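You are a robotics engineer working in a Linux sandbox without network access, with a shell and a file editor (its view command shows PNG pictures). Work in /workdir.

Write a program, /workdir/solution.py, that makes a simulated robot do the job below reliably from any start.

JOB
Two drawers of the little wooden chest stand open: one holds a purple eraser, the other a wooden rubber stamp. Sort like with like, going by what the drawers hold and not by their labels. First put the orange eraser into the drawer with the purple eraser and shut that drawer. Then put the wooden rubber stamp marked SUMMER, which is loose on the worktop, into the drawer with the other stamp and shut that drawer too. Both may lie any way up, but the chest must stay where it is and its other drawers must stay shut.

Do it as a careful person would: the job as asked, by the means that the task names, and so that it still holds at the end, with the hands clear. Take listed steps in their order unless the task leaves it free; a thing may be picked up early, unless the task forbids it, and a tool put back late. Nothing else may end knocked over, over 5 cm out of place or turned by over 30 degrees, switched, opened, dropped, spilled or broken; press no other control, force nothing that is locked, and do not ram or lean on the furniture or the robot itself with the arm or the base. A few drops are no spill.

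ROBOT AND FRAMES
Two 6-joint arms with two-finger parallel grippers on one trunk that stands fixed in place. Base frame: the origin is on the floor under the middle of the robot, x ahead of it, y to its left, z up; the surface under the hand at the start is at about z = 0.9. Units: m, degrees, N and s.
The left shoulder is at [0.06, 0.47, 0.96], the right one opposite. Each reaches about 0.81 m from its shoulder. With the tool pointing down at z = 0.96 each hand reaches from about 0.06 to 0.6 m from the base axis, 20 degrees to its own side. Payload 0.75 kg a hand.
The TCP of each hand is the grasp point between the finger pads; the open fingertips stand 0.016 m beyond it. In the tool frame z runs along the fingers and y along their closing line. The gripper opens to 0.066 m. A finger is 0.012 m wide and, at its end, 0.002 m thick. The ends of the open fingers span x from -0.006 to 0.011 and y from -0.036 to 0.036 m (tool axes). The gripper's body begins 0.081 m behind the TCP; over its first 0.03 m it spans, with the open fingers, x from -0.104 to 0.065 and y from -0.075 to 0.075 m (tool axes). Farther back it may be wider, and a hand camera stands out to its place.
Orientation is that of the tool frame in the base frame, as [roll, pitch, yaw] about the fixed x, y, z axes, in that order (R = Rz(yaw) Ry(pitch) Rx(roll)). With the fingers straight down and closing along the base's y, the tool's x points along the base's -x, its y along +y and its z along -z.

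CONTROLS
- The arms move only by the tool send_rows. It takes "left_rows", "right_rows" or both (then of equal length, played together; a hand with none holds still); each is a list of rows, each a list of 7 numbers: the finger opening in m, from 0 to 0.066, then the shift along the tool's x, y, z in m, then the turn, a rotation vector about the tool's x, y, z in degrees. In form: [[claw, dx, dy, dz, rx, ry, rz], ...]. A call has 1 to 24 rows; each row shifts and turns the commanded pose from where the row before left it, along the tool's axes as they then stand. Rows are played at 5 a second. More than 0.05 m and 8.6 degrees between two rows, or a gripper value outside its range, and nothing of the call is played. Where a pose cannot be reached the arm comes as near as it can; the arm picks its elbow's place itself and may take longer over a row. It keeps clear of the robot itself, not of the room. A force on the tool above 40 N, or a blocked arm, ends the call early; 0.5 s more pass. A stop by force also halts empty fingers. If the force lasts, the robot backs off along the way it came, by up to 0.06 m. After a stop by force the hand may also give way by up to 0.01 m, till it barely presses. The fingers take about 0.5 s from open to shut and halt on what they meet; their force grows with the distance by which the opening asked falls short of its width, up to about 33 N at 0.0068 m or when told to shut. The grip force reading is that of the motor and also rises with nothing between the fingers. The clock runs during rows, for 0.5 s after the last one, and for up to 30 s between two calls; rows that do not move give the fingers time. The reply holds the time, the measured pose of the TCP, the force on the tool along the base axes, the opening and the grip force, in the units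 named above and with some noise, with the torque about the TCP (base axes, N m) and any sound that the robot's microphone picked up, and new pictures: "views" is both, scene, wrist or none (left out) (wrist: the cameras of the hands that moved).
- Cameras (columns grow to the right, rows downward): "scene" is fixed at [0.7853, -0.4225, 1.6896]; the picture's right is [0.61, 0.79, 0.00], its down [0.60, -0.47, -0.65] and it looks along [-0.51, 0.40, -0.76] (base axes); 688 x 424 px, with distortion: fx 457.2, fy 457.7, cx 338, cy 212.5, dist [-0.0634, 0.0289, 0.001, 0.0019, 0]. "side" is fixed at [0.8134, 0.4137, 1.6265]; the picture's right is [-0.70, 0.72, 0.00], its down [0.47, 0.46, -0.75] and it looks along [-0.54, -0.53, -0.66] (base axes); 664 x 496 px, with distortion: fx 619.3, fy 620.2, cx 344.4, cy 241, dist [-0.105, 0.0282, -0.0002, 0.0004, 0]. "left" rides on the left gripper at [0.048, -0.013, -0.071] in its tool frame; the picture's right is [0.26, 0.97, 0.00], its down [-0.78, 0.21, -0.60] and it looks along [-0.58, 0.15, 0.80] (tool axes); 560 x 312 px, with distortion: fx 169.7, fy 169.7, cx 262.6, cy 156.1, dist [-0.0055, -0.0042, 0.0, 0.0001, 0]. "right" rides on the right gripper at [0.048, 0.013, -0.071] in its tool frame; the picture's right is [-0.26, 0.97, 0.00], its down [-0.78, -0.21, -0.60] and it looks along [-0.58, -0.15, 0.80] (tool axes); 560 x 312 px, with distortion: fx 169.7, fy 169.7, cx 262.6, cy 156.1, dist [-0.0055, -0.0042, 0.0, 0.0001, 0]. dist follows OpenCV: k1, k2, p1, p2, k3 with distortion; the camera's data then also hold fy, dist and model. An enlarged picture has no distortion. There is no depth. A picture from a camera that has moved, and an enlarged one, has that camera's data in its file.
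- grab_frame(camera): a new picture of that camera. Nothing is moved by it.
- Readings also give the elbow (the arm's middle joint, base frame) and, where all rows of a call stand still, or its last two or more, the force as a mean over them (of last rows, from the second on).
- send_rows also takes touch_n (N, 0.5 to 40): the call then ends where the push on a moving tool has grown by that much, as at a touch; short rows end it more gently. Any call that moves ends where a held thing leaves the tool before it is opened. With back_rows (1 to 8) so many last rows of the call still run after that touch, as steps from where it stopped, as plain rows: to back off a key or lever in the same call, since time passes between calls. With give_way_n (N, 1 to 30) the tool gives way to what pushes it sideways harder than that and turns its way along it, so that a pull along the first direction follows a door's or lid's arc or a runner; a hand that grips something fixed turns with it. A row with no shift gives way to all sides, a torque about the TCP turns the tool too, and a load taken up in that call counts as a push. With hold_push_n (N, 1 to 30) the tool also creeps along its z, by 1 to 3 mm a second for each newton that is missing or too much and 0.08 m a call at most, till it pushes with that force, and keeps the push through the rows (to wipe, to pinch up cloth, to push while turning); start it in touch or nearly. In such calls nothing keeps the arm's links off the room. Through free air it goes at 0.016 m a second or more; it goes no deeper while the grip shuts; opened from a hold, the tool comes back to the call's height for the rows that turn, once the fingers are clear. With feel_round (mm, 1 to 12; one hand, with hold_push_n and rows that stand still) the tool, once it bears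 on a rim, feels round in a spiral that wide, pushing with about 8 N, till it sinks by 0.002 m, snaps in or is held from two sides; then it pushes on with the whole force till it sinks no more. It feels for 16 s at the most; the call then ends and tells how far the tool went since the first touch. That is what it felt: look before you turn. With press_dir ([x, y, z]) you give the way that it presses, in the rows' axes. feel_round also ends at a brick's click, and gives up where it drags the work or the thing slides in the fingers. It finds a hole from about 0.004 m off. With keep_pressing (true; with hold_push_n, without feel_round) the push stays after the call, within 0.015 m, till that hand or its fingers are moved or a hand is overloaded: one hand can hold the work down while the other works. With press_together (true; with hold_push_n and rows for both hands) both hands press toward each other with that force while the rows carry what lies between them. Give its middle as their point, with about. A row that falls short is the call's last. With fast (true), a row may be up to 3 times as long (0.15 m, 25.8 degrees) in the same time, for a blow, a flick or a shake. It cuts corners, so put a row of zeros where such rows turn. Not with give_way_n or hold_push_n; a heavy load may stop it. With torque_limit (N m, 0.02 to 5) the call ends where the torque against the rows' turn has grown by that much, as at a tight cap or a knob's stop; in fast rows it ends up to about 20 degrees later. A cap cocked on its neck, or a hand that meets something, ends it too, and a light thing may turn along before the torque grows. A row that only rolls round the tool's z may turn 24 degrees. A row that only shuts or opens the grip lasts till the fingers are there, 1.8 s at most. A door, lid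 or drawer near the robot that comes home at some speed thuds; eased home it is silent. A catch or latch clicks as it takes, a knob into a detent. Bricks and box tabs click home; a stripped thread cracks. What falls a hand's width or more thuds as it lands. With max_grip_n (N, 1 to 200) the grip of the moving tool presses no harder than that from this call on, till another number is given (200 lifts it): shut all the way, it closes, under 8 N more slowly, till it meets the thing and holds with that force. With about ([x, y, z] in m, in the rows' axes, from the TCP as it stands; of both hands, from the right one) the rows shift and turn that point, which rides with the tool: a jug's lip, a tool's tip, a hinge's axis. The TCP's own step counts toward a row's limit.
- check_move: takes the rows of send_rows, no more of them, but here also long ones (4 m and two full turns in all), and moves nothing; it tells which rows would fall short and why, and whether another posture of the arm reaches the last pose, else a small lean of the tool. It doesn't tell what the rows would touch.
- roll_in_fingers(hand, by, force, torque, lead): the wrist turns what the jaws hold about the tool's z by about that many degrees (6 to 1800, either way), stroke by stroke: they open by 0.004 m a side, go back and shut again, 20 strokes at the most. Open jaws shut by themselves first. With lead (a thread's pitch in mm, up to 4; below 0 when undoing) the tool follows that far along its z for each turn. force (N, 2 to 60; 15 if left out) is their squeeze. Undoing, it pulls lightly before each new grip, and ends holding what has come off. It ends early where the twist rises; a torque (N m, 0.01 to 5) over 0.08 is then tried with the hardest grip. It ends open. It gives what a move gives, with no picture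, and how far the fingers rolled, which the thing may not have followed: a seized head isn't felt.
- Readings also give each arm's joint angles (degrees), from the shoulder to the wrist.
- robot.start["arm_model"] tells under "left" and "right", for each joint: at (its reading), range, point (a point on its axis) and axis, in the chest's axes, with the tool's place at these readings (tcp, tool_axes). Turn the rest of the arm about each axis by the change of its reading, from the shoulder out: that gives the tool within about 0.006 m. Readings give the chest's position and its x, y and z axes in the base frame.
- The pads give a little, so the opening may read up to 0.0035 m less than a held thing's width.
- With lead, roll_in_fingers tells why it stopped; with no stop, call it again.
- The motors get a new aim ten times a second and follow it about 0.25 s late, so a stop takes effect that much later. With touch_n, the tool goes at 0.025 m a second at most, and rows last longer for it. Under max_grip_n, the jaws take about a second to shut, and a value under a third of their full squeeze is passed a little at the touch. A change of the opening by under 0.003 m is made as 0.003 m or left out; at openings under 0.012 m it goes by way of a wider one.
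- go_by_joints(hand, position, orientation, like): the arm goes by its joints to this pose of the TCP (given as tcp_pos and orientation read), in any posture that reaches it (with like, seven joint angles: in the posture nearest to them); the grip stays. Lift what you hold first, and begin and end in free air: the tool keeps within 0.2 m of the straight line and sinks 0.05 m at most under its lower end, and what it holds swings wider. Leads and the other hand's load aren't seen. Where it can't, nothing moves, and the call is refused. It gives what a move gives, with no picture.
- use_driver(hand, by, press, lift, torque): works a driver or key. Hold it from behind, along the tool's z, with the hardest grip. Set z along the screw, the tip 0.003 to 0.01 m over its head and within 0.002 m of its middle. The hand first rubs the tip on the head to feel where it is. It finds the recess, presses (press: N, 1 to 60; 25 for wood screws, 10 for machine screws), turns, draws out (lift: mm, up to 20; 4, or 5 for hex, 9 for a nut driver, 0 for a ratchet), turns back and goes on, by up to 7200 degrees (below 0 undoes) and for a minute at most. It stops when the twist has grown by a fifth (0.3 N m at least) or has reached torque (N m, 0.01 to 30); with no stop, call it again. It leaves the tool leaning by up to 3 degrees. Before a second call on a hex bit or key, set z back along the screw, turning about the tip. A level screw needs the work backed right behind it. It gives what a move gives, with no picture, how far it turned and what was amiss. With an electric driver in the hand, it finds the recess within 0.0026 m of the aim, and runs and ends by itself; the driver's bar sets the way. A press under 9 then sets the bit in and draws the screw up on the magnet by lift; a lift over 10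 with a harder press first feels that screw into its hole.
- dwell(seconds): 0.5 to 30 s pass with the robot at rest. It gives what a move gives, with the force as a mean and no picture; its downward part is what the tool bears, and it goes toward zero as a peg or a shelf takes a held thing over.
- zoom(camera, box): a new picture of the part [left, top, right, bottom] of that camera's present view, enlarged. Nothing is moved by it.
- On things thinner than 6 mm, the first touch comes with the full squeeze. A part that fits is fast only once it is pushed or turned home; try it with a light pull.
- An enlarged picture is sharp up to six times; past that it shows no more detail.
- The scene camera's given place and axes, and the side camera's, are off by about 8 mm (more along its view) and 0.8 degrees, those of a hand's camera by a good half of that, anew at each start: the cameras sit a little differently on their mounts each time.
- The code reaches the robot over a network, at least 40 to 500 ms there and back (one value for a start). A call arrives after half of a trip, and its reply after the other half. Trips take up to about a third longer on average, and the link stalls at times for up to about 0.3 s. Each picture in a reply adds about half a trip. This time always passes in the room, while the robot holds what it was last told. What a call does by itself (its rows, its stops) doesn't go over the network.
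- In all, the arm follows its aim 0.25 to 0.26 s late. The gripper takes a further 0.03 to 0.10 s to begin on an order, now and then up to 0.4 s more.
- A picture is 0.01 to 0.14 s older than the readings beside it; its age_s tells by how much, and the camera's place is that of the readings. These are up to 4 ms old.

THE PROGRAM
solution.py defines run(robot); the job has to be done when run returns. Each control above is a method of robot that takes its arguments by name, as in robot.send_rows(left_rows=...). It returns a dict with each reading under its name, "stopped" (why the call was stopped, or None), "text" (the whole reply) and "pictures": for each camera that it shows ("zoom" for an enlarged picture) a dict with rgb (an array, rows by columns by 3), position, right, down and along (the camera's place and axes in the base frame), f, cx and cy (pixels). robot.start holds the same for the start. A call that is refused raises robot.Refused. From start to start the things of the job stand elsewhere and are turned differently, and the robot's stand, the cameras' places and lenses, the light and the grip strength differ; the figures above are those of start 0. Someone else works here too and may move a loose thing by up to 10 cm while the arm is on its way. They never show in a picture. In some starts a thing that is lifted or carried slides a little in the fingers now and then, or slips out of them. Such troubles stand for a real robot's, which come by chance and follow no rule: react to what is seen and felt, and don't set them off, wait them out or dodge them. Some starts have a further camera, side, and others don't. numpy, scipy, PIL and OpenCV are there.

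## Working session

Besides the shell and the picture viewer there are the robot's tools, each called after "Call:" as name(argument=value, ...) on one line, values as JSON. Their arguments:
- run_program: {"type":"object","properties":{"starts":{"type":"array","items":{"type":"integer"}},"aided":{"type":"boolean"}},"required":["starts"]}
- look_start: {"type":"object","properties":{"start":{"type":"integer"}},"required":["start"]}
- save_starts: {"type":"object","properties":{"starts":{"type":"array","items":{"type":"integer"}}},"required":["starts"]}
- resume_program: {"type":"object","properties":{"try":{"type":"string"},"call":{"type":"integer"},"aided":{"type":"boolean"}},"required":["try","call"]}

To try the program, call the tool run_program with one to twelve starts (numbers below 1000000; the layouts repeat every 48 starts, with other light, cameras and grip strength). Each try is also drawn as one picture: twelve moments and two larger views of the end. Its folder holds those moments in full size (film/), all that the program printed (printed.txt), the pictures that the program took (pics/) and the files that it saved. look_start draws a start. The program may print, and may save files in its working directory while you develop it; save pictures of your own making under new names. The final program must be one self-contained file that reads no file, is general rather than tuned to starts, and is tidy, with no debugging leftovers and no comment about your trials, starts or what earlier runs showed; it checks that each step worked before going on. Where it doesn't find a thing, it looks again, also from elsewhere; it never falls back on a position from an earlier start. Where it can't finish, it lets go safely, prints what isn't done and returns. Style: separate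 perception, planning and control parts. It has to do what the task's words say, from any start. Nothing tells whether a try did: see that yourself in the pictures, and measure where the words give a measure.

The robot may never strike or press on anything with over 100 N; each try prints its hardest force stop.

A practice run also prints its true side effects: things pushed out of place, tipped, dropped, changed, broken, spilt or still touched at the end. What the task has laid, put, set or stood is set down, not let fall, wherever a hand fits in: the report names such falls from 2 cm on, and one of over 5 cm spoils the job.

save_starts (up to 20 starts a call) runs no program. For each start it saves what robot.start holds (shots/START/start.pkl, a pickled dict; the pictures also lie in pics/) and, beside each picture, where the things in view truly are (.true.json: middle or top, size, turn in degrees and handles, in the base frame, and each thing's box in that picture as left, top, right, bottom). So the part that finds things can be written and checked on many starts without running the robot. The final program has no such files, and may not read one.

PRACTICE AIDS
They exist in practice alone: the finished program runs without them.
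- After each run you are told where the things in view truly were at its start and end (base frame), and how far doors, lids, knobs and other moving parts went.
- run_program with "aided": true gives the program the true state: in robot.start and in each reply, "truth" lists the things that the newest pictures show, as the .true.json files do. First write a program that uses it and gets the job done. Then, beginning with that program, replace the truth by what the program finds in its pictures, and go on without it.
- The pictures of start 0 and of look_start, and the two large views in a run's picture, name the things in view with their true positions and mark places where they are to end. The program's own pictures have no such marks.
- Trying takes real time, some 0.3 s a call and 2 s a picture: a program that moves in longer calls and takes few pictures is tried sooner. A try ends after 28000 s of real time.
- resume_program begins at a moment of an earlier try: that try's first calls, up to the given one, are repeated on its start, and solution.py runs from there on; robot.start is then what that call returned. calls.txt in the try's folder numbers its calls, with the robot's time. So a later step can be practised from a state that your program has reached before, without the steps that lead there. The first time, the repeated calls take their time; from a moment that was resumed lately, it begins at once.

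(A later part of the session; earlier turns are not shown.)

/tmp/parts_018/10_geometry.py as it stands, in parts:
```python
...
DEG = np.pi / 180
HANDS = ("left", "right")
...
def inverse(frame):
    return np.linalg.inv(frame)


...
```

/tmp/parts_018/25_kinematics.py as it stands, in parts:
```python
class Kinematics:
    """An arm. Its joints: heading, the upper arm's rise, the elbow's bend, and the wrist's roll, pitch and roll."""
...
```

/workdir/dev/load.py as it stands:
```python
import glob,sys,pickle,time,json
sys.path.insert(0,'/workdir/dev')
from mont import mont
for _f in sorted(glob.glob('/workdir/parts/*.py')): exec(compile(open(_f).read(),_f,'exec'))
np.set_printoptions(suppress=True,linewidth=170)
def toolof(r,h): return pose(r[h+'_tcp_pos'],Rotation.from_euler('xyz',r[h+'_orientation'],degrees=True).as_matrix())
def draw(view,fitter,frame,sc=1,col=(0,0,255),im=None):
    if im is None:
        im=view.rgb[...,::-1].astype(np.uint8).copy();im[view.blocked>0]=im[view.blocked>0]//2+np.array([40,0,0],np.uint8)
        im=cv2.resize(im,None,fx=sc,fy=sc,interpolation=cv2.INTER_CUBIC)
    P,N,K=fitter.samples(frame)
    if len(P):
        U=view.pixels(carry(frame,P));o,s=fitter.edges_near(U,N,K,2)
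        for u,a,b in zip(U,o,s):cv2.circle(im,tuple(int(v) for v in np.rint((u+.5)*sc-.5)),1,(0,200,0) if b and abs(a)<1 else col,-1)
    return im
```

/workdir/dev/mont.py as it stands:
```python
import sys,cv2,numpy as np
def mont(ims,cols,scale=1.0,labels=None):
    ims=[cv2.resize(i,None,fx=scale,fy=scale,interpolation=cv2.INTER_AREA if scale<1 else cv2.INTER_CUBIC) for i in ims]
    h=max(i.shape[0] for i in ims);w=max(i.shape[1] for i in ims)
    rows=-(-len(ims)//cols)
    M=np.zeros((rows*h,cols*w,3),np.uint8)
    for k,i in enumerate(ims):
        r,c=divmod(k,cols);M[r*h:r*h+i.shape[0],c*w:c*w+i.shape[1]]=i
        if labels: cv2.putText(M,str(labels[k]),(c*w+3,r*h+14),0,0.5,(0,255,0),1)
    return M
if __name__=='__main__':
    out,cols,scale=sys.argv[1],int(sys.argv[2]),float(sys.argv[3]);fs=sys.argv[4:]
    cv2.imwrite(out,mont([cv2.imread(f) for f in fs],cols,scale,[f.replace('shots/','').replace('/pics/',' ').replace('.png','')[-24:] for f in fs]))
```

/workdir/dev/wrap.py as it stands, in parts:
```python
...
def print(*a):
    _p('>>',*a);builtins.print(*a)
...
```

Call:
run_program(starts=[211,209,204], aided=true)

```text
start 211: the program ran to its end; ended at 452 s after 191 calls; force stops 0; side effects: none; picture: runs/023_start211/film.png
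truly, at the start (base frame, m): eraser middle [0.406, -0.295, 0.906], turned 145.0 degrees; inside of the tags drawer top [0.521, -0.179, 0.958], turned -90.0 degrees; tags drawer middle [0.518, -0.179, 0.97], slid to 0.075 (shut 0.0, open 0.075); summer stamp middle [0.484, -0.072, 0.913], turned -100.0 degrees; inside of the gems drawer top [0.521, -0.1, 0.958], turned -90.0 degrees; gems drawer middle [0.518, -0.1, 0.97], slid to 0.075 (shut 0.0, open 0.075); eraser middle [0.54, -0.178, 0.964], turned -90.0 degrees; school stamp middle [0.54, -0.1, 0.971], turned -90.0 degrees; scraps drawer middle [0.593, -0.179, 0.92], slid to 0.0 (shut 0.0, open 0.075); trim chest middle [0.6, -0.1, 0.952], turned -90.0 degrees; foam square middle [0.533, 0.256, 0.901], turned -90.0 degrees; foam square middle [0.533, 0.243, 0.901], turned -90.0 degrees; foam square middle [0.545, 0.256, 0.901], turned -90.0 degrees; foam square middle [0.533, 0.231, 0.901], turned -90.0 degrees; foam square middle [0.545, 0.243, 0.901], turned -90.0 degrees; foam square middle [0.558, 0.256, 0.901], turned -90.0 degrees
truly, at the end (base frame, m): eraser middle [0.579, -0.173, 0.97], turned 44.0 degrees; inside of the tags drawer top [0.596, -0.177, 0.958], turned -91.0 degrees; tags drawer middle [0.594, -0.177, 0.97], slid to 0.0014 (shut 0.0, open 0.075); summer stamp middle [0.58, -0.094, 0.971], turned -91.0 degrees; inside of the gems drawer top [0.598, -0.099, 0.958], turned -91.0 degrees; gems drawer middle [0.595, -0.099, 0.97], slid to 0.0006 (shut 0.0, open 0.075); foam square middle [0.533, 0.256, 0.901], turned -90.0 degrees; foam square middle [0.533, 0.243, 0.901], turned -90.0 degrees; foam square middle [0.545, 0.256, 0.901], turned -90.0 degrees
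truly, parts that move: tags drawer slides from 0 (shut) to 75 (open) mm: 75 at the start, -0 to 75 on the way, 1.4 at the end; gems drawer slides from 0 (shut) to 75 (open) mm: 75 at the start, -0 to 75 on the way, 0.6 at the end; scraps drawer slides from 0 (shut) to 75 (open) mm: 0 at the start, 0 to 0 on the way, 0 at the end; buttons drawer slides from 0 (shut) to 75 (open) mm: 0 at the start, 0 to 0 on the way, 0 at the end; top left drawer unit drawer slides from 0 (shut) to 475 (open) mm: 0 at the start, 0 to 0 on the way, 0 at the end; studs drawer slides from 0 (shut) to 75 (open) mm: 0 at the start, 0 to 0 on the way, 0 at the end; spares drawer slides from 0 (shut) to 75 (open) mm: 0 at the start, 0 to 0 on the way, 0 at the end; top middle drawer unit drawer slides from 0 (shut) to 475 (open) mm: 0 at the start, 0 to 0 on the way, 0 at the end
Done: put the orange eraser with the purple eraser
Done: shut the purple eraser's drawer
Done: put the SUMMER stamp with the other stamp
Done: shut the other stamp's drawer
cpu 91 calls 191

start 209: the program ran to its end; ended at 422 s after 227 calls; force stops 0; side effects: none; picture: runs/023_start209/film.png
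truly, at the start (base frame, m): eraser middle [0.401, -0.194, 0.906], turned -113.0 degrees; inside of the tags drawer top [0.571, -0.129, 0.958], turned -90.0 degrees; tags drawer middle [0.568, -0.129, 0.97], slid to 0.075 (shut 0.0, open 0.075); summer stamp middle [0.5, 0.124, 0.913], turned -43.0 degrees; inside of the gems drawer top [0.571, -0.05, 0.958], turned -90.0 degrees; gems drawer middle [0.568, -0.05, 0.97], slid to 0.075 (shut 0.0, open 0.075); eraser middle [0.59, -0.128, 0.964], turned -90.0 degrees; school stamp middle [0.59, -0.05, 0.971], turned -90.0 degrees; foam square middle [0.583, 0.306, 0.901], turned -90.0 degrees; foam square middle [0.583, 0.293, 0.901], turned -90.0 degrees; foam square middle [0.595, 0.306, 0.901], turned -90.0 degrees; foam square middle [0.583, 0.281, 0.901], turned -90.0 degrees; foam square middle [0.595, 0.293, 0.901], turned -90.0 degrees; foam square middle [0.583, 0.268, 0.901], turned -90.0 degrees; foam square middle [0.608, 0.306, 0.901], turned -90.0 degrees; foam square middle [0.595, 0.281, 0.901], turned -90.0 degrees
truly, at the end (base frame, m): eraser middle [0.632, -0.133, 0.97], turned 49.0 degrees; inside of the tags drawer top [0.65, -0.134, 0.958], turned -89.0 degrees; tags drawer middle [0.647, -0.134, 0.97], slid to 0.0011 (shut 0.0, open 0.075); summer stamp middle [0.637, -0.052, 0.972], turned -98.0 degrees; inside of the gems drawer top [0.649, -0.055, 0.958], turned -89.0 degrees; gems drawer middle [0.647, -0.056, 0.97], slid to 0.0001 (shut 0.0, open 0.075); foam square middle [0.583, 0.306, 0.901], turned -90.0 degrees; foam square middle [0.583, 0.293, 0.901], turned -90.0 degrees; foam square middle [0.595, 0.306, 0.901], turned -90.0 degrees; foam square middle [0.583, 0.281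, 0.901], turned -90.0 degrees
truly, parts that move: tags drawer slides from 0 (shut) to 75 (open) mm: 75 at the start, -0 to 75 on the way, 1.1 at the end; gems drawer slides from 0 (shut) to 75 (open) mm: 75 at the start, -0 to 75 on the way, 0.1 at the end; buttons drawer slides from 0 (shut) to 75 (open) mm: 0 at the start, 0 to 0 on the way, 0 at the end; top middle drawer unit drawer slides from 0 (shut) to 475 (open) mm: 0 at the start, 0 to 0 on the way, 0 at the end; scraps drawer slides from 0 (shut) to 75 (open) mm: 0 at the start, 0 to 0 on the way, 0 at the end; studs drawer slides from 0 (shut) to 75 (open) mm: 0 at the start, 0 to 0 on the way, 0 at the end; second middle drawer unit drawer slides from 0 (shut) to 475 (open) mm: 0 at the start, 0 to 0 on the way, 0 at the end; top right drawer unit drawer slides from 0 (shut) to 475 (open) mm: 0 at the start, 0 to 0 on the way, 0 at the end
Done: put the orange eraser with the purple eraser
Done: shut the purple eraser's drawer
Trying again: something holds the right hand back.
Trying again: the SUMMER stamp isn't where it was.
Done: put the SUMMER stamp with the other stamp
Trying again: the chest slid with the drawer.
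Done: shut the other stamp's drawer
cpu 100 calls 227

start 204: the program ran to its end; ended at 482 s after 249 calls; force stops 3, the hardest at 40 N; side effects: none; picture: runs/023_start204/film.png
truly, at the start (base frame, m): eraser middle [0.433, -0.124, 0.906], turned -110.0 degrees; inside of the tags drawer top [0.521, -0.079, 0.958], turned -90.0 degrees; tags drawer middle [0.518, -0.079, 0.97], slid to 0.075 (shut 0.0, open 0.075); summer stamp middle [0.47, 0.189, 0.913], turned 104.0 degrees; inside of the gems drawer top [0.521, 0.0, 0.958], turned -90.0 degrees; gems drawer middle [0.518, 0.0, 0.97], slid to 0.075 (shut 0.0, open 0.075); school stamp middle [0.54, 0.0, 0.971], turned -90.0 degrees; buttons drawer middle [0.593, 0.079, 0.97], slid to 0.0 (shut 0.0, open 0.075); eraser middle [0.54, -0.078, 0.964], turned -90.0 degrees; studs drawer middle [0.593, 0.079, 0.92], slid to 0.0 (shut 0.0, open 0.075); trim chest middle [0.6, 0.0, 0.952], turned -90.0 degrees; foam square middle [0.558, 0.257, 0.901], turned -90.0 degrees; foam square middle [0.545, 0.281, 0.901], turned -90.0 degrees; foam square middle [0.558, 0.269, 0.901], turned -90.0 degrees; foam square middle [0.57, 0.244, 0.901], turned -90.0 degrees; spares drawer middle [0.593, 0.0, 0.92], slid to 0.0 (shut 0.0, open 0.075)
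truly, at the end (base frame, m): eraser middle [0.579, -0.076, 0.964], turned -121.0 degrees; tags drawer middle [0.596, -0.076, 0.97], slid to 0.0 (shut 0.0, open 0.075); summer stamp middle [0.583, 0.002, 0.971], turned -89.0 degrees; inside of the gems drawer top [0.6, 0.003, 0.958], turned -91.0 degrees; gems drawer middle [0.597, 0.003, 0.97], slid to 0.0 (shut 0.0, open 0.075); foam square middle [0.533, 0.343, 0.901], turned -90.0 degrees; foam square middle [0.533, 0.331, 0.901], turned -90.0 degrees; foam square middle [0.545, 0.343, 0.901], turned -90.0 degrees; foam square middle [0.533, 0.319, 0.901], turned -90.0 degrees; foam square middle [0.545, 0.319, 0.901], turned -90.0 degrees; foam square middle [0.558, 0.343, 0.901], turned -90.0 degrees; foam square middle [0.558, 0.331, 0.901], turned -90.0 degrees; foam square middle [0.545, 0.306, 0.901], turned -90.0 degrees; foam square middle [0.57, 0.356, 0.901], turned -90.0 degrees; foam square middle [0.558, 0.319, 0.901], turned -90.0 degrees; foam square middle [0.57, 0.331, 0.901], turned -90.0 degrees
truly, parts that move: tags drawer slides from 0 (shut) to 75 (open) mm: 75 at the start, -0 to 75 on the way, 0 at the end; gems drawer slides from 0 (shut) to 75 (open) mm: 75 at the start, -0 to 75 on the way, 0 at the end; buttons drawer slides from 0 (shut) to 75 (open) mm: 0 at the start, 0 to 0 on the way, 0 at the end; studs drawer slides from 0 (shut) to 75 (open) mm: 0 at the start, 0 to 0 on the way, 0 at the end; spares drawer slides from 0 (shut) to 75 (open) mm: 0 at the start, 0 to 0 on the way, 0 at the end; scraps drawer slides from 0 (shut) to 75 (open) mm: 0 at the start, 0 to 0 on the way, 0 at the end; second middle drawer unit drawer slides from 0 (shut) to 475 (open) mm: 0 at the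 start, 0 to 0 on the way, 0 at the end; top middle drawer unit drawer slides from 0 (shut) to 475 (open) mm: 0 at the start, 0 to 0 on the way, 0 at the end
Done: put the orange eraser with the purple eraser
Done: shut the purple eraser's drawer
Trying again: the left arm stopped in row 6 (left hand): the force on the tool passed its limit at 40 N (the readings are from after the stop).
Trying again: the left arm stopped in row 5 (left hand): the force on the tool passed its limit at 40 N (the readings are from after the stop).
Trying again: the left arm stopped in row 4 (left hand): the force on the tool passed its limit at 40 N (the readings are from after the stop).
Done: put the SUMMER stamp with the other stamp
Done: shut the other stamp's drawer
cpu 106 calls 249
```

```bash
cd /workdir && for s in 211 209 204; do echo == $s; grep -nE "^\[[0-9]+\] (pick|drag|set_down|plan_pick|shut|locate)|plan_drag|Trying|STOP|push T.*-7\.\]|TEXT" runs/023_start$s/log.txt | cut -c1-190; done; grep -n -B14 -A6 "holds the right" runs/023_start209/log.txt | cut -c1-200
```

```text
== 211
22:[22] plan_pick -> right  [-45.2   0. ] [ 320.1 -126.1  906. ] rpy[ 0.  0. 57.]
23:[22] pick orange eraser right  [-45.2   0. ]
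30:[30] set_down [ 320.1 -126.1  906. ] rpy[ 0.  0. 57.]
36:[37] drag orange eraser 
37:  plan_drag -1.3 [-1.1  0.3 24. ] rpy[-180.   28.  146.]
38:  plan_drag -1.0 [-8.2  2.8 22. ] rpy[180.   0.  -3.]
43:    [43] push T[75.0, 75.0] ch[ 600. -100.  952.] y-90 t0 ff [-0. -0. -7.] e [ 0.2 -0.4 -2. ] F [ 2.6  3.7 17.5] w0.0
44:    [44] push T[75.0, 75.0] ch[ 600. -100.  952.] y-90 t0 ff [-0. -0. -7.] e [ 3.6 -1.1 -2. ] F [ -5.  -17.3   2.4] w0.0
50:[47] plan_pick -> right  [3.3 7.3] None
51:[47] pick orange eraser right  [3.3 7.3]
86:[80] shut 0 0
124:[108] plan_pick -> right  [-54.6  -4.2] [ 336.1 -158.2  913. ] rpy[  0.   0. -21.]
125:[108] pick SUMMER stamp right  [-54.6  -4.2]
132:[117] set_down [ 336.1 -158.2  913. ] rpy[  0.   0. -21.]
138:[123] drag SUMMER stamp 
139:  plan_drag -0.8 [ 4.1 -6.7 30.5] rpy[180.  40.  41.]
140:  plan_drag -0.4 [-0.9 -6.9 29. ] rpy[180.   0. 123.]
148:    [132] push T[1.4, 75.0] ch[ 600. -100.  952.] y-90 t0 ff [-0. -0. -7.] e [ 1.8  1.3 -1.4] F [-2.3  0.2 13.1] w0.0
149:    [133] push T[1.4, 75.0] ch[ 600. -100.  952.] y-90 t0 ff [-0. -0. -7.] e [ 3.5  2.  -1.7] F [11.4 13.9  4.7] w0.0
155:[136] plan_pick -> right  [-28.1  -0. ] None
156:[136] pick SUMMER stamp right  [-28.1  -0. ]
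189:[167] shut 0 1
== 209
24:[28] plan_pick -> right  [-40.8   0. ] [370.4 -39.3 906. ] rpy[   0.    0. -158.]
25:[28] pick orange eraser right  [-40.8   0. ]
32:[36] set_down [370.4 -39.3 906. ] rpy[   0.    0. -158.]
38:[44] drag orange eraser 
39:  plan_drag -1.1 [-3.7 -2.2 23.6] rpy[-180.   16.   10.]
40:  plan_drag -0.9 [ 7.2 -6.3 22.5] rpy[180.   4. 156.]
49:    [54] push T[75.0, 75.0] ch[650. -50. 952.] y-90 t0 ff [-0. -0. -7.] e [0.2 1.1 0.5] F [ 7.8 11.1 19.8] w0.0
50:    [55] push T[75.0, 75.0] ch[650. -50. 952.] y-90 t0 ff [-0. -0. -7.] e [ 7.4 -2.   1. ] F [ -8.6 -21.5   4.3] w0.0
56:[58] plan_pick -> right  [-16.2  16. ] None
57:[58] pick orange eraser right  [-16.2  16. ]
91:[89] shut 0 0
131:[123] plan_pick -> right  [-51.5  -6. ] [414.6 -38.3 913. ] rpy[0. 0. 8.]
132:[123] pick SUMMER stamp right  [-51.5  -6. ]
136:>> Trying again: something holds the right hand back.
139:[132] drag SUMMER stamp 
140:  plan_drag -0.1 [-4.6 -4.8 30.4] rpy[-180.   12.    0.]
141:  plan_drag -1.1 [ 0.6  3.9 28.1] rpy[-180.   60.   77.]
147:    [141] push T[1.1, 72.9] ch[657. -53. 952.] y-89 t0 ff [-0. -0. -7.] e [ 1.8 -1.4 -0.7] F [13.4 -9.6 18.5] w0.0
148:    [143] push T[1.1, 72.9] ch[657. -53. 952.] y-89 t0 ff [-0. -0. -7.] e [ 1.4  1.  -8.9] F [ 18.2 -15.    1.3] w0.0
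152:>> Trying again: the SUMMER stamp isn't where it was.
153:[147] locate SUMMER stamp
164:[158] plan_pick -> left  [-17.5  -0. ] [357.2 -38.1 914. ] rpy[  0.   0. -75.]
165:[158] pick SUMMER stamp left  [-17.5  -0. ]
172:[166] set_down [357.2 -38.1 914. ] rpy[  0.   0. -75.]
180:[172] plan_pick -> right  [-46.1   0.3] None
181:[172] pick SUMMER stamp right  [-46.1   0.3]
212:[202] shut 0 1
235:>> Trying again: the chest slid with the drawer.
237:[222] shut 1 1
== 204
24:[28] plan_pick -> right  [30.5 -0. ] [320.    6.4 906. ] rpy[   0.    0. -180.]
25:[28] pick orange eraser right  [30.5 -0. ]
32:[37] set_down [320.    6.4 906. ] rpy[   0.    0. -180.]
38:[43] drag orange eraser 
39:  plan_drag -0.0 [ 5.9  8.5 22.6] rpy[-180.    5. -134.]
40:  plan_drag -0.1 [-6.6  4.3 22.8] rpy[180.   6.  -9.]
45:    [51] push T[75.0, 75.0] ch[600.   0. 952.] y-90 t0 ff [-0. -0. -7.] e [ 0.6 -1.9 -2.2] F [  7.9 -15.1  18.3] w0.0
46:    [52] push T[75.0, 75.0] ch[600.   0. 952.] y-90 t0 ff [-0. -0. -7.] e [ 4.2 -1.3 -1.6] F [  9.9 -22.4   5.1] w0.0
52:[55] plan_pick -> right  [-6.4 12.5] None
53:[55] pick orange eraser right  [-6.4 12.5]
93:[91] shut 0 0
133:[124] plan_pick -> left  [3.6 0. ] [323.5  11.7 913. ] rpy[ 0.  0. 96.]
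134:[124] pick SUMMER stamp left  [3.6 0. ]
141:[133] set_down [323.5  11.7 913. ] rpy[ 0.  0. 96.]
147:[141] drag SUMMER stamp 
148:  plan_drag -0.1 [ 6.4 -4.1 29.9] rpy[180.   7. 127.]
149:  plan_drag -0.1 [ 6.5  1.2 30. ] rpy[-180.    8. -133.]
154:    [147] push T[0.0, 75.0] ch[603.   2. 952.] y-90 t0 ff [-0. -0. -7.] e [ 0.6 -0.8 -1.6] F [-0.8  0.2 12.1] w0.0
155:    [148] push T[0.0, 75.0] ch[603.   2. 952.] y-90 t0 ff [-0. -0. -7.] e [ 5.1 -1.8 -1.5] F [ 10.6 -21.8   6.3] w0.0
161:[151] plan_pick -> left  [-44.9  -3.8] None
162:[151] pick SUMMER stamp left  [-44.9  -3.8]
179:   STOP call 169 stopped in row 6 (left hand): the force on the tool passed its limit at 40 N (the readings are from after the stop); the commanded pose is now the measured one [4.3, -3.
180:>> Trying again: the left arm stopped in row 6 (left hand): the force on the tool passed its limit at 40 N (the readings are from after the stop).
182:   STOP call 171 stopped in row 5 (left hand): the force on the tool passed its limit at 40 N (the readings are from after the stop); the commanded pose is now the measured one [-22.0, 1
183:>> Trying again: the left arm stopped in row 5 (left hand): the force on the tool passed its limit at 40 N (the readings are from after the stop).
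187:   STOP call 174 stopped in row 4 (left hand): the force on the tool passed its limit at 40 N (the readings are from after the stop); the commanded pose is now the measured one [-26.2, 2
188:>> Trying again: the left arm stopped in row 4 (left hand): the force on the tool passed its limit at 40 N (the readings are from after the stop).
246:[224] shut 0 1
122-  [113] register side f44 mk 0.50 sh 0.84 n 311 su 4.3 corr [-0.1 -0.6 -0.3] 0.2 -> True
123-  [118] find_thing side f45 mk 0.07 sh 0.59 n 120 su 1.8 corr [0. 0. 0.] 0.0 -> None
124-  [119] register scene f46 mk 0.50 sh 0.87 n 323 su 3.2 corr [-3.3 -0.8  0.2] 0.3 -> True
125-  [121] find_thing scene f47 mk 0.82 sh 0.69 n 112 su 3.3 corr [-0.2  0.4 -0.2] 0.1 -> [502.4 135.2 913.1] rpy[ -0.  -0. 137.] ERR [ 0.6 -1.2  0.1] yaw1 T(0)
126-  [122] register scene f48 mk 0.50 sh 0.90 n 334 su 1.2 corr [-0.9 -0.3  0.1] 0.1 -> True
127-  plan_stowing -4.9 [ 39.1 -18.6]
128-  plan_stowing -0.2 [-37.1  15.4]
129-  plan_staging -2.4 [433.3 -38.5 913. ] rpy[  0.   0. -26.]
130-  plan_staging -1.1 [414.6 -38.3 913. ] rpy[0. 0. 8.]
131-[123] plan_pick -> right  [-51.5  -6. ] [414.6 -38.3 913. ] rpy[0. 0. 8.]
132-[123] pick SUMMER stamp right  [-51.5  -6. ]
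133-  [126] find_again right f49 mk 0.97 sh 0.76 n 123 su 2.0 corr [-12.1   8.6  -0.8] 1.5 -> [508.9 128.1 913.1] rpy[ -0.  -0. 138.] ERR [-22.8  13.7   0.1] yaw1 T(0)
134-    [127] line e[-1.3 -1.4  0. ] F[-16. -21.  -2.] w65.9 b47
135-  [128] find_again right f50 mk 0.89 sh 0.66 n 99 su 3.1 corr [-17.6  10.7   0.5] 1.6 -> [510.6 127.6 913.1] rpy[ -0.  -0. 139.] ERR [-34.1  22.2   0.1] yaw2 T(0)
136:>> Trying again: something holds the right hand back.
137-    [130] line e[ 1.1 -1.7  0.3] F[17. 23. -1.] w65.9 b46
138-    [131] line e[-1.1 -0.4  1.1] F[13. 19. -2.] w65.9 b59
139-[132] drag SUMMER stamp 
140-  plan_drag -0.1 [-4.6 -4.8 30.4] rpy[-180.   12.    0.]
141-  plan_drag -1.1 [ 0.6  3.9 28.1] rpy[-180.   60.   77.]
142-  [136] find_again left f51 mk 0.70 sh 0.84 n 83 su 3.0 corr [-19.4  20.8   0.7] 7.5 -> [517.8 126.5 913.1] rpy[ -0.  -0. 142.] ERR [-28.8  11.8   0.1] yaw-2 T(0)
```

```bash
cd /workdir && python - <<'E'
import pickle,numpy as np
st,log=pickle.load(open('runs/023_start209/rec.pkl','rb'))
for i in range(119,150):
    n,k,x=log[i]
    T={t['name']:t for t in x.get('truth') or []}
    print(i+1,n,k.get('camera',''),len(k.get('right_rows',k.get('left_rows',[]))),x.get('t'),x.get('right_tcp_pos'),x.get('right_force'),[(m[:6],T[m]['centre'],T[m].get('yaw')) for m in('summer stamp','trim chest') if m in T])
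E
sed -n 170,200p runs/023_start204/log.txt | cut -c1-260
```

```text
120 zoom scene 0 None None None [('summer', [0.5, 0.124, 0.913], -43.0)]
121 zoom scene 0 None None None [('summer', [0.5, 0.124, 0.913], -43.0)]
122 zoom scene 0 None None None [('summer', [0.5, 0.124, 0.913], -43.0)]
123 zoom scene 0 None None None [('summer', [0.5, 0.124, 0.913], -43.0)]
124 send_rows  24 228.8 [0.4703, 0.0006, 1.0666] [-10.7, -13.3, -2.6] [('summer', [0.5, 0.124, 0.913], -43.0), ('trim c', [0.65, -0.051, 0.952], -90.0)]
125 send_rows  5 230.4 [0.4441, 0.0677, 0.98] [-9.7, -15.9, -0.5] [('summer', [0.516, 0.112, 0.913], -43.0), ('trim c', [0.65, -0.051, 0.952], -90.0)]
126 zoom right 0 None None None [('summer', [0.53, 0.102, 0.913], -43.0), ('trim c', [0.65, -0.051, 0.952], -90.0)]
127 send_rows  8 232.8 [0.4938, 0.0811, 0.9455] [-16.0, -20.6, -2.3] [('summer', [0.543, 0.093, 0.913], -43.0)]
128 zoom right 0 None None None [('summer', [0.543, 0.093, 0.913], -43.0)]
129 send_rows  15 236.6 [0.5218, 0.0916, 0.9316] [-20.6, -21.0, -0.4] [('summer', [0.549, 0.098, 0.913], -35.0)]
130 send_rows  10 239.2 [0.4949, 0.0794, 0.9459] [17.3, 23.4, -1.1] [('summer', [0.549, 0.098, 0.913], -35.0)]
131 send_rows  11 241.9 [0.4595, 0.0574, 0.9807] [12.9, 18.7, -1.6] [('summer', [0.549, 0.098, 0.913], -35.0), ('trim c', [0.657, -0.053, 0.952], -89.0)]
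132 go_by_joints  0 242.7 [0.4592, 0.0574, 0.976] [0.5, 1.6, 4.6] [('summer', [0.549, 0.098, 0.913], -35.0), ('trim c', [0.657, -0.053, 0.952], -89.0)]
133 send_rows  24 251.7 [0.3208, -0.4602, 1.1768] [8.1, 1.3, 7.3] [('summer', [0.549, 0.098, 0.913], -35.0)]
134 send_rows  7 253.7 [0.2538, -0.4878, 1.158] [1.3, -0.6, 5.0] [('summer', [0.549, 0.098, 0.913], -35.0)]
135 send_rows  18 257.9 [0.2534, -0.4878, 1.1572] [-0.8, -0.8, 1.1] [('summer', [0.549, 0.098, 0.913], -35.0)]
136 zoom left 0 None None None [('summer', [0.549, 0.098, 0.913], -35.0)]
137 send_rows  9 260.4 [0.2534, -0.4877, 1.1568] [-1.8, -1.2, 2.1] [('summer', [0.549, 0.098, 0.913], -35.0)]
138 zoom left 0 None None None [('summer', [0.549, 0.098, 0.913], -35.0)]
139 send_rows  7 262.6 [0.2534, -0.4879, 1.1564] [-1.0, 0.1, 2.4] [('summer', [0.549, 0.098, 0.913], -35.0)]
140 send_rows  3 263.8 [0.2534, -0.4879, 1.1563] [-1.6, -0.7, 1.0] [('summer', [0.549, 0.098, 0.913], -35.0)]
141 send_rows  11 266.6 [0.2534, -0.4879, 1.1561] [-1.0, -0.4, 0.6] [('summer', [0.549, 0.098, 0.913], -35.0)]
142 send_rows  24 271.9 [0.2535, -0.4878, 1.1561] [-1.1, -0.5, -0.4] [('summer', [0.524, 0.081, 0.914], -53.0)]
143 send_rows  8 274.1 [0.2535, -0.4878, 1.156] [-1.0, 0.1, -0.2] [('summer', [0.524, 0.081, 0.914], -53.0)]
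144 send_rows  4 275.4 [0.2535, -0.4879, 1.156] [-0.9, 0.7, -0.5] [('summer', [0.524, 0.081, 0.914], -53.0)]
145 send_rows  10 278.0 [0.2535, -0.4879, 1.1559] [-1.4, -0.3, 0.1] [('summer', [0.524, 0.081, 0.914], -53.0)]
146 zoom left 0 None None None [('summer', [0.524, 0.081, 0.914], -53.0)]
147 go_by_joints  0 279.1 [0.2535, -0.4879, 1.1559] [-1.0, -0.1, -0.7] [('summer', [0.524, 0.081, 0.914], -53.0)]
148 zoom left 0 None None None [('summer', [0.524, 0.081, 0.914], -53.0)]
149 zoom left 0 None None None [('summer', [0.524, 0.081, 0.914], -53.0)]
150 zoom left 0 None None None [('summer', [0.524, 0.081, 0.914], -53.0)]
[160] put_in other stamp
  [161] find_held left f59 mk 0.90 sh 0.50 n 63 su 1.1 -> [ 4.  -0.1 21.3] rpy[-180.  -48.  180.] ERR [ 5.  -5.8 -0.4] yaw-1 T(4)
  plan_release 2.1 [-40.3   0.2 -85.3   5.   -1.9  11.7]
  [164] find_held left f60 mk 0.93 sh 0.63 n 78 su 0.4 -> [ 4.1 -0.2 21.2] rpy[-179.  -48.  179.] ERR [ 3.2 -4.7 -3. ] yaw1 T(5)
  [165] register left f61 mk 0.50 sh 0.65 n 181 su 1.5 corr [-3.   6.5  3.6] 1.0 -> True
[165] lower  [-40.3   0.2 -85.3   5.   -1.9  11.7]
    [166] line e[ 0.5 -0.5 -1. ] F[-30.  20. -11.] w26.7 b24
  [167] find_held left f62 mk 0.93 sh 0.67 n 83 su 0.5 -> [ 4.2 -0.1 21.1] rpy[-180.  -48.  179.] ERR [ 2.3 -0.2  2.5] yaw0 T(6)
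  [168] register left f63 mk 0.50 sh 0.69 n 84 su 1.0 corr [-1.4  2.4 -1.4] 0.3 -> True
   STOP call 169 stopped in row 6 (left hand): the force on the tool passed its limit at 40 N (the readings are from after the stop); the commanded pose is now the measured one [4.3, -3.1, 2.1] [-0.7, 0.0, 0.3]
>> Trying again: the left arm stopped in row 6 (left hand): the force on the tool passed its limit at 40 N (the readings are from after the stop).
    [170] line e[ 0.2 -0.4 -4.9] F[-25.  20. -10.] w26.7 b23
   STOP call 171 stopped in row 5 (left hand): the force on the tool passed its limit at 40 N (the readings are from after the stop); the commanded pose is now the measured one [-22.0, 15.5, -9.7] [0.4, -0.7, 0.8]
>> Trying again: the left arm stopped in row 5 (left hand): the force on the tool passed its limit at 40 N (the readings are from after the stop).
[172] put_in other stamp
  [173] find_held left f64 mk 0.93 sh 0.64 n 80 su 0.1 -> [ 4.2 -0.2 21.1] rpy[-180.  -48.  179.] ERR [0.2 1.3 0.9] yaw-1 T(7)
  plan_release 1.9 [-40.3   0.  -89.5   1.6  -0.4  13.3]
   STOP call 174 stopped in row 4 (left hand): the force on the tool passed its limit at 40 N (the readings are from after the stop); the commanded pose is now the measured one [-26.2, 20.0, -9.9] [1.3, -0.2, -0.3]
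>> Trying again: the left arm stopped in row 4 (left hand): the force on the tool passed its limit at 40 N (the readings are from after the stop).
[175] put_in other stamp
  [176] find_held left f65 mk 0.88 sh 0.63 n 83 su 1.0 -> [ 5.5 -0.2 21.9] rpy[-180.  -52.  180.] ERR [0.1 2.  1.7] yaw-1 T(10)
  plan_release 2.7 [-39.1   0.  -89.7   3.9   1.2  13.9]
  [178] find_held left f66 mk 0.84 sh 0.68 n 88 su 0.2 -> [ 5.4 -0.1 22.2] rpy[-179.  -52.  179.] ERR [-1.2  2.3 -0.6] yaw0 T(4)
  [179] register left f67 mk 0.50 sh 0.67 n 156 su 0.6 corr [ 0.8 -1.3  0.8] 0.3 -> True
[179] lower  [-39.1   0.  -89.7   3.9   1.2  13.9]
    [180] line e[-0.4  0.6 -0.9] F[-28.  19. -10.] w26.7 b29
  [181] find_held left f68 mk 0.85 sh 0.66 n 85 su 0.2 -> [ 5.5 -0.1 22. ] rpy[-179.  -52.  179.] ERR [0.6 0.9 2. ] yaw0 T(5)
  [182] register left f69 mk 0.50 sh 0.74 n 95 su 0.4 corr [-0.4  1.1 -0.5] 0.3 -> True
    [183] line e[ 1.1  0.9 -0.2] F[ 29. -22.   6.] w26.7 b33
  [184] find_held left f70 mk 0.85 sh 0.62 n 80 su 0.1 -> [ 5.5 -0.1 22. ] rpy[-180.  -52.  179.] ERR [0.1 1.9 0.7] yaw0 T(4)
  [185] register left f71 mk 0.50 sh 0.65 n 84 su 0.6 corr [ 0.   0.2 -0.1] 0.1 -> True
```

```bash
cd /workdir && cat parts/35_cameras.py && python - <<'E'
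exec(open('dev/load.py').read())
rows=[]
for f in sorted(glob.glob('runs/0[12][0-9]_start*/rec.pkl'))[-26:]:
    st,log=pickle.load(open(f,'rb'));K={h:Kinematics(st,h) for h in HANDS};R=[]
    for n,k,x in log:
        if n=='send_rows' and not isinstance(x,str):
            h='left' if 'left_rows' in k else 'right'
            b=K[h].inverse(toolof(x,h))[2]/DEG;F=np.linalg.norm(x[h+'_force']);R.append((b,F,bool(x['stopped'])))
    R=np.array(R);del log
    print(f[5:-8],' '.join(f"{lo}:{R[(R[:,0]>=lo)&(R[:,0]<hi),1].max(initial=0):3.0f}" for lo,hi in((0,24),(24,28),(28,32),(32,36),(36,42),(42,50),(50,70))),'minb',R[:,0].min().round(),'stops',R[R[:,2]>0,0].round())
E
```

```text
# =============================================================================
# Perception: cameras that learn where they truly are
# =============================================================================

class Camera:
    """A camera with a believed pose (frame), the covariance of its error (spread) and that error's twists."""

    def __init__(self, robot, name):
        self.robot, self.name, self.lens = robot, name, robot.start["pictures"][name]

    def zoom(self, box):
        return self.robot.zoom(camera=self.name, box=[int(round(v)) for v in box])["pictures"]["zoom"]

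    def look(self, points=None):
        """A new picture: the whole view, or the part that shows these points."""
        size = np.array(self.lens["rgb"].shape[1::-1])
        centre = half = size / 2
        if points is not None:
            seen = carry(inverse(self.frame), points)
            pixels = [self.lens["cx"], self.lens["cy"]] + self.lens["f"] * seen[:, :2] / np.maximum(seen[:, 2:], 0.02)
            low, high = np.clip([pixels.min(0), pixels.max(0)], 0, size)
            half = size / 2 * np.clip(((high - low) / size).max(), 1 / 6, 1)
            centre = np.clip((low + high) / 2, half, size - half)
        return View(self.zoom([*(centre - half), *(centre + half)]), self.frame)

    def fitter(self, view, shape, frame, loose, hidden=None):
        """A fitter for a shape near this pose, which may be off in the loose ways (see freedom), as may the camera."""
        ways = np.c_[self.twists() @ np.linalg.cholesky(self.spread), freedom(pose(frame[:3, 3]), *loose)]
        into_view = inverse(self.frame)
        return Fitter(view, shape, into_view @ frame, twist_map(into_view) @ ways, hidden)

    def learn(self, view, fit, frame, loose):
        """Shares out what a fit shows between the camera's error and the shape's pose; gives that pose."""
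        count = len(self.spread)
        prior, total = block_diag(self.spread, np.eye(6)), np.zeros(count + 6)
        for _ in range(4):
            slope = np.c_[-self.twists(), freedom(pose(frame[:3, 3]), *loose)]
            gain = prior @ slope.T @ np.linalg.inv(slope @ prior @ slope.T)
            change = gain @ (twist_between(frame, self.frame @ fit.frame) + slope @ total) - total
            self.adjust(change[:count])
            frame, total = twisted(frame, slope[:, count:] @ change[count:]), total + change
        left = gain @ twist_map(self.frame)
        self.spread = (prior - gain @ slope @ prior + left @ fit.spread @ left.T)[:count, :count] + self.DRIFT
        view.frame = self.frame
        return frame


class FixedCamera(Camera):
    DRIFT = np.diag([0.05 * DEG] * 3 + [0.5 * MM] * 3) ** 2

    def __init__(self, robot, name):
        super().__init__(robot, name)
        self.frame = camera_frame(self.lens)
        self.spread = np.diag([0.8 * DEG] * 3 + [8 * MM, 8 * MM, 14 * MM]) ** 2

    def twists(self):
        return twist_map(self.frame)

    def adjust(self, change):
        self.frame = twisted(self.frame, self.twists() @ change)


class HandCamera(Camera):
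    """Its error is that of the arm's readings, which changes with the posture."""

    DRIFT = np.diag([0.15 * DEG] * 6 + [0.4 * MM] * 3) ** 2
    FLEX = np.diag([0.6, 1, 1.2, 1.2, 1.5, 1.5, 0, 0, 0]) ** 2 * DEG ** 2      # for each radian of travel

    def __init__(self, robot, arm):
        super().__init__(robot, arm.hand)
        self.arm, self.last_joints = arm, arm.joints
        self.mount = inverse(arm.tool) @ camera_frame(self.lens)
        self.spread = np.diag([1.2 * DEG] + [2.2 * DEG] * 5 + [6 * MM, 6 * MM, 2 * MM]) ** 2

    @property
    def frame(self):
        return self.arm.tool @ self.mount

    def twists(self):
        return self.arm.kinematics.twists(self.arm.joints)

    def adjust(self, change):
        self.arm.kinematics.error += change

    def look(self, points=None):
        self.spread = self.spread + self.FLEX * min(np.linalg.norm(self.arm.joints - self.last_joints), 1.5) ** 2
        self.last_joints = self.arm.joints
        view = super().look(points)
        for hull in Gripper.hulls(self.arm.width):
            view.block(carry(inverse(self.mount), hull), 0.012)
        return view

    def find_mount(self):
        """Finds its place on the hand from the outline of the open fingers; tells whether that worked."""
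        width, height = self.lens["rgb"].shape[1::-1]
        left, top = self.lens["cx"] - width / 4, self.lens["cy"] - height * 0.28
        picture = self.zoom([left, top, left + width / 2, top + height / 2])
        light = picture["rgb"].mean(2, keepdims=True)
        stencil = np.clip(100 + 10 * (light - 0.42 * np.percentile(light, 70)), 30, 200).repeat(3, 2)
        shape, ways = Gripper.outline(self.arm.width), freedom(np.eye(4), [0.7] * 3, [7] * 3)
        rough = Fitter(View(dict(picture, rgb=stencil)), shape, inverse(self.mount), ways).best(400)
        fit = Fitter(View(picture), shape, rough.frame, ways).refine(np.zeros(6))
        if fit.share > 0.7:
            self.mount = inverse(fit.frame)
        return fit.share > 0.7


016_start58 0:  0 24:  0 28:  0 32: 26 36: 25 42: 27 50: 20 minb 35.0 stops []
017_start49 0:  0 24: 33 28: 36 32: 35 36: 34 42: 30 50: 26 minb 26.0 stops []
017_start51 0: 33 24: 31 28: 36 32: 32 36: 29 42: 29 50: 26 minb 12.0 stops [106. 108.]
017_start52 0: 35 24: 38 28: 35 32: 36 36: 33 42: 25 50: 21 minb 22.0 stops []
017_start53 0:  0 24: 30 28: 35 32:  0 36: 32 42: 30 50: 25 minb 24.0 stops [69. 70. 69. 67.]
017_start56 0: 36 24: 31 28: 34 32:  0 36: 33 42: 30 50: 28 minb 24.0 stops []
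017_start62 0:  0 24: 31 28: 30 32: 33 36: 29 42: 27 50: 24 minb 28.0 stops []
017_start65 0: 32 24: 36 28: 31 32: 33 36: 31 42: 22 50: 24 minb 17.0 stops []
017_start67 0: 30 24: 34 28: 31 32: 33 36: 36 42: 32 50: 28 minb 23.0 stops [37. 41. 42. 42. 41. 37. 37. 31. 41. 40.]
018_start101 0:  0 24: 33 28: 35 32: 19 36: 33 42: 25 50: 26 minb 26.0 stops []
018_start104 0: 35 24: 31 28: 39 32: 35 36: 33 42: 29 50: 26 minb 22.0 stops [23.]
018_start115 0:  0 24: 36 28:  0 32: 29 36:  0 42:  3 50: 25 minb 26.0 stops [47.]
018_start91 0:  0 24: 34 28: 33 32: 32 36: 32 42: 20 50: 22 minb 25.0 stops []
018_start93 0:  0 24:  0 28:  0 32:  0 36:  0 42:  0 50: 23 minb 53.0 stops []
018_start97 0: 33 24: 34 28: 37 32: 32 36: 34 42: 25 50: 26 minb 24.0 stops []
019_start93 0:  0 24: 35 28: 38 32: 33 36: 32 42: 31 50: 26 minb 25.0 stops []
020_start141 0:  0 24:  0 28: 20 32: 38 36: 32 42: 28 50: 26 minb 32.0 stops []
020_start163 0:  0 24:  0 28:  0 32: 30 36: 20 42: 29 50: 27 minb 35.0 stops []
020_start99 0: 33 24:  0 28: 35 32: 32 36: 29 42: 27 50: 27 minb 20.0 stops []
021_start144 0:  0 24:  0 28:  0 32: 13 36: 31 42: 25 50: 24 minb 36.0 stops []
021_start146 0:  0 24:  0 28:  0 32: 22 36: 28 42: 24 50: 24 minb 36.0 stops [50.]
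021_start154 0:  0 24:  0 28:  0 32: 26 36: 26 42: 19 50: 23 minb 35.0 stops []
021_start163 0:  0 24:  0 28:  0 32:  0 36: 31 42: 27 50: 28 minb 37.0 stops []
023_start204 0: 33 24: 37 28: 35 32: 39 36: 36 42: 31 50: 25 minb 23.0 stops [27. 26. 30.]
023_start209 0: 36 24: 31 28: 32 32: 33 36: 27 42: 30 50: 25 minb 20.0 stops []
023_start211 0:  0 24:  0 28: 35 32: 36 36: 37 42: 33 50: 29 minb 32.0 stops []
```

```bash
cd /workdir && for s in 211 209; do grep -E "push T|drawer_out|shut " runs/023_start$s/log.txt | cut -c1-150 | grep -v "\-7\.\] e" | tail -n +4; done; grep -h "find_again" runs/0{19,21,23}_*/log.txt | grep -o "corr \[[^]]*\]" | tr -d 'corr[]' | awk '{d=sqrt($1*$1+$2*$2); h[int(d/3)]++} END{for(k=0;k<12;k++) printf "%d:%d ",k*3,h[k]}'
```

```text
[80] shut 0 0
    [87] push T[54.3, 75.0] ch[ 600. -100.  952.] y-90 t0 ff [ 3.5  0.  -5.7] e [ 0.6 -0.6  0.2] F [-13.   -8.5   3.9] w12.9
    [89] push T[33.7, 75.0] ch[ 600. -100.  952.] y-90 t0 ff [ 3.5  0.  -7.4] e [ 2.  -1.   0.2] F [-13.8  -9.2   5.2] w12.9
    [91] push T[12.1, 75.0] ch[ 600. -100.  952.] y-90 t0 ff [  3.5   0.  -10.9] e [ 3.5 -1.2  0.2] F [-13.3 -10.5   6.4] w12.9
    [93] push T[6.5, 75.0] ch[ 600. -100.  952.] y-90 t0 ff [  3.5   0.  -12. ] e [ 3.6 -1.3  0.1] F [-12.9  -7.4   9.1] w12.9
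    [95] push T[-0.0, 75.0] ch[ 600. -100.  952.] y-90 t0 ff [  3.5   0.  -12. ] e [ 3.1 -1.3  0.3] F [-17.8 -12.8   7.5] w12.9
    [97] push T[1.4, 75.0] ch[ 600. -100.  952.] y-90 t0 ff [2. 0. 0.] e [ 2.5 -1.1  0.7] F [-10.2  -7.9  -0.1] w12.9
  [102] drawer_out   -> 0.0008 T[1, 75, 0] chest[0.6, -0.1, 0.952]
>> Done: shut the purple eraser's drawer
[167] shut 0 1
    [174] push T[1.4, 52.1] ch[ 601. -100.  952.] y-90 t0 ff [ 3.5  0.  -5.7] e [ 2.9  0.1 -0.1] F [-12.1 -14.6   4.4] w13.0
    [176] push T[1.4, 30.8] ch[ 601. -100.  952.] y-90 t0 ff [ 3.5 -0.  -7.7] e [ 4.6 -1.  -0.2] F [-12.4 -14.8   6.5] w13.0
    [178] push T[1.4, 9.5] ch[601. -99. 952.] y-90 t0 ff [  3.5  -0.  -11.5] e [ 5.4 -1.1 -0.3] F [-12.4 -14.3   8.7] w13.0
    [180] push T[1.4, 4.9] ch[601. -99. 952.] y-90 t0 ff [  3.5  -0.  -12. ] e [ 5.3 -1.2 -0.3] F [-12.  -12.9   9.1] w13.0
    [182] push T[1.4, -0.0] ch[602. -99. 952.] y-91 t0 ff [  3.5  -0.  -12. ] e [ 4.2 -0.3 -0.3] F [-17.6 -17.5   9.2] w13.0
    [184] push T[1.4, 0.6] ch[602. -99. 952.] y-91 t0 ff [ 2. -0.  0.] e [ 4.5 -0.2  0.1] F [ -8.  -14.9   0.5] w13.0
  [189] drawer_out   -> 0.0000 T[1, 1, 0] chest[0.602, -0.099, 0.952]
>> Done: shut the other stamp's drawer
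[89] shut 0 0
    [96] push T[53.4, 75.0] ch[650. -50. 952.] y-90 t0 ff [ 3.5 -0.  -5.7] e [ 1.2 -0.  -0.3] F [-12.   -7.5   5. ] w12.9
    [98] push T[32.9, 75.0] ch[650. -50. 952.] y-90 t0 ff [ 3.5  0.  -7.5] e [ 1.2  0.6 -0.7] F [-11.5  -8.8   3.9] w12.9
    [100] push T[11.9, 75.0] ch[650. -50. 952.] y-90 t0 ff [  3.5   0.  -10.7] e [ 2.3  0.8 -1. ] F [-12.1  -8.4   6.8] w12.9
    [102] push T[4.7, 75.0] ch[650. -50. 952.] y-90 t0 ff [  3.5   0.  -12. ] e [ 2.5  0.8 -0.9] F [-11.5  -7.6   8.3] w12.9
    [104] push T[-0.0, 75.0] ch[651. -50. 952.] y-90 t0 ff [  3.5   0.  -12. ] e [ 0.7  1.3 -1. ] F [-17.9 -10.8   8.1] w12.9
    [106] push T[1.1, 75.0] ch[650. -51. 952.] y-90 t0 ff [2. 0. 0.] e [ 0.4  0.1 -0.8] F [-10.2  -7.5  -0.2] w12.9
  [111] drawer_out   -> 0.0008 T[1, 75, 0] chest[0.65, -0.051, 0.952]
>> Done: shut the purple eraser's drawer
[202] shut 0 1
    [209] push T[1.1, 57.9] ch[658. -53. 952.] y-90 t0 ff [ 3.5 -0.  -5.7] e [-2.2  1.6 -0.5] F [-14.4  -9.9   5.6] w13.0
    [211] push T[1.1, 36.1] ch[658. -53. 952.] y-90 t0 ff [ 3.5 -0.  -6.9] e [-2.4  2.3 -1.3] F [-13.2  -8.7   5.2] w13.0
    [213] push T[1.1, 15.6] ch[658. -53. 952.] y-90 t0 ff [ 3.5 -0.  -9.7] e [-2.7  3.3 -1.7] F [-13.6  -9.    7.2] w13.0
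    [215] push T[1.1, 1.0] ch[658. -53. 952.] y-90 t0 ff [  3.5  -0.  -12. ] e [-1.9  3.8 -2.4] F [-13.5  -8.6   9. ] w13.0
    [217] push T[1.1, -0.0] ch[663. -52. 952.] y-90 t0 ff [  3.5  -0.  -12. ] e [-2.7  5.1 -2.6] F [-17.5  -9.6   9.3] w13.0
    [219] push T[1.1, 0.1] ch[654. -55. 952.] y-89 t0 ff [-2.  0.  0.] e [-1.3 -0.2 -2.2] F [16.8 14.5 -6.3] w13.0
[222] shut 1 1
  [225] drawer_out   -> 0 T[1, 0, 0] chest[0.653, -0.055, 0.952]
>> Done: shut the other stamp's drawer
0:92 3:14 6:2 9:3 12:3 15:0 18:1 21:0 24:0 27:1 30:0 33:0 
```

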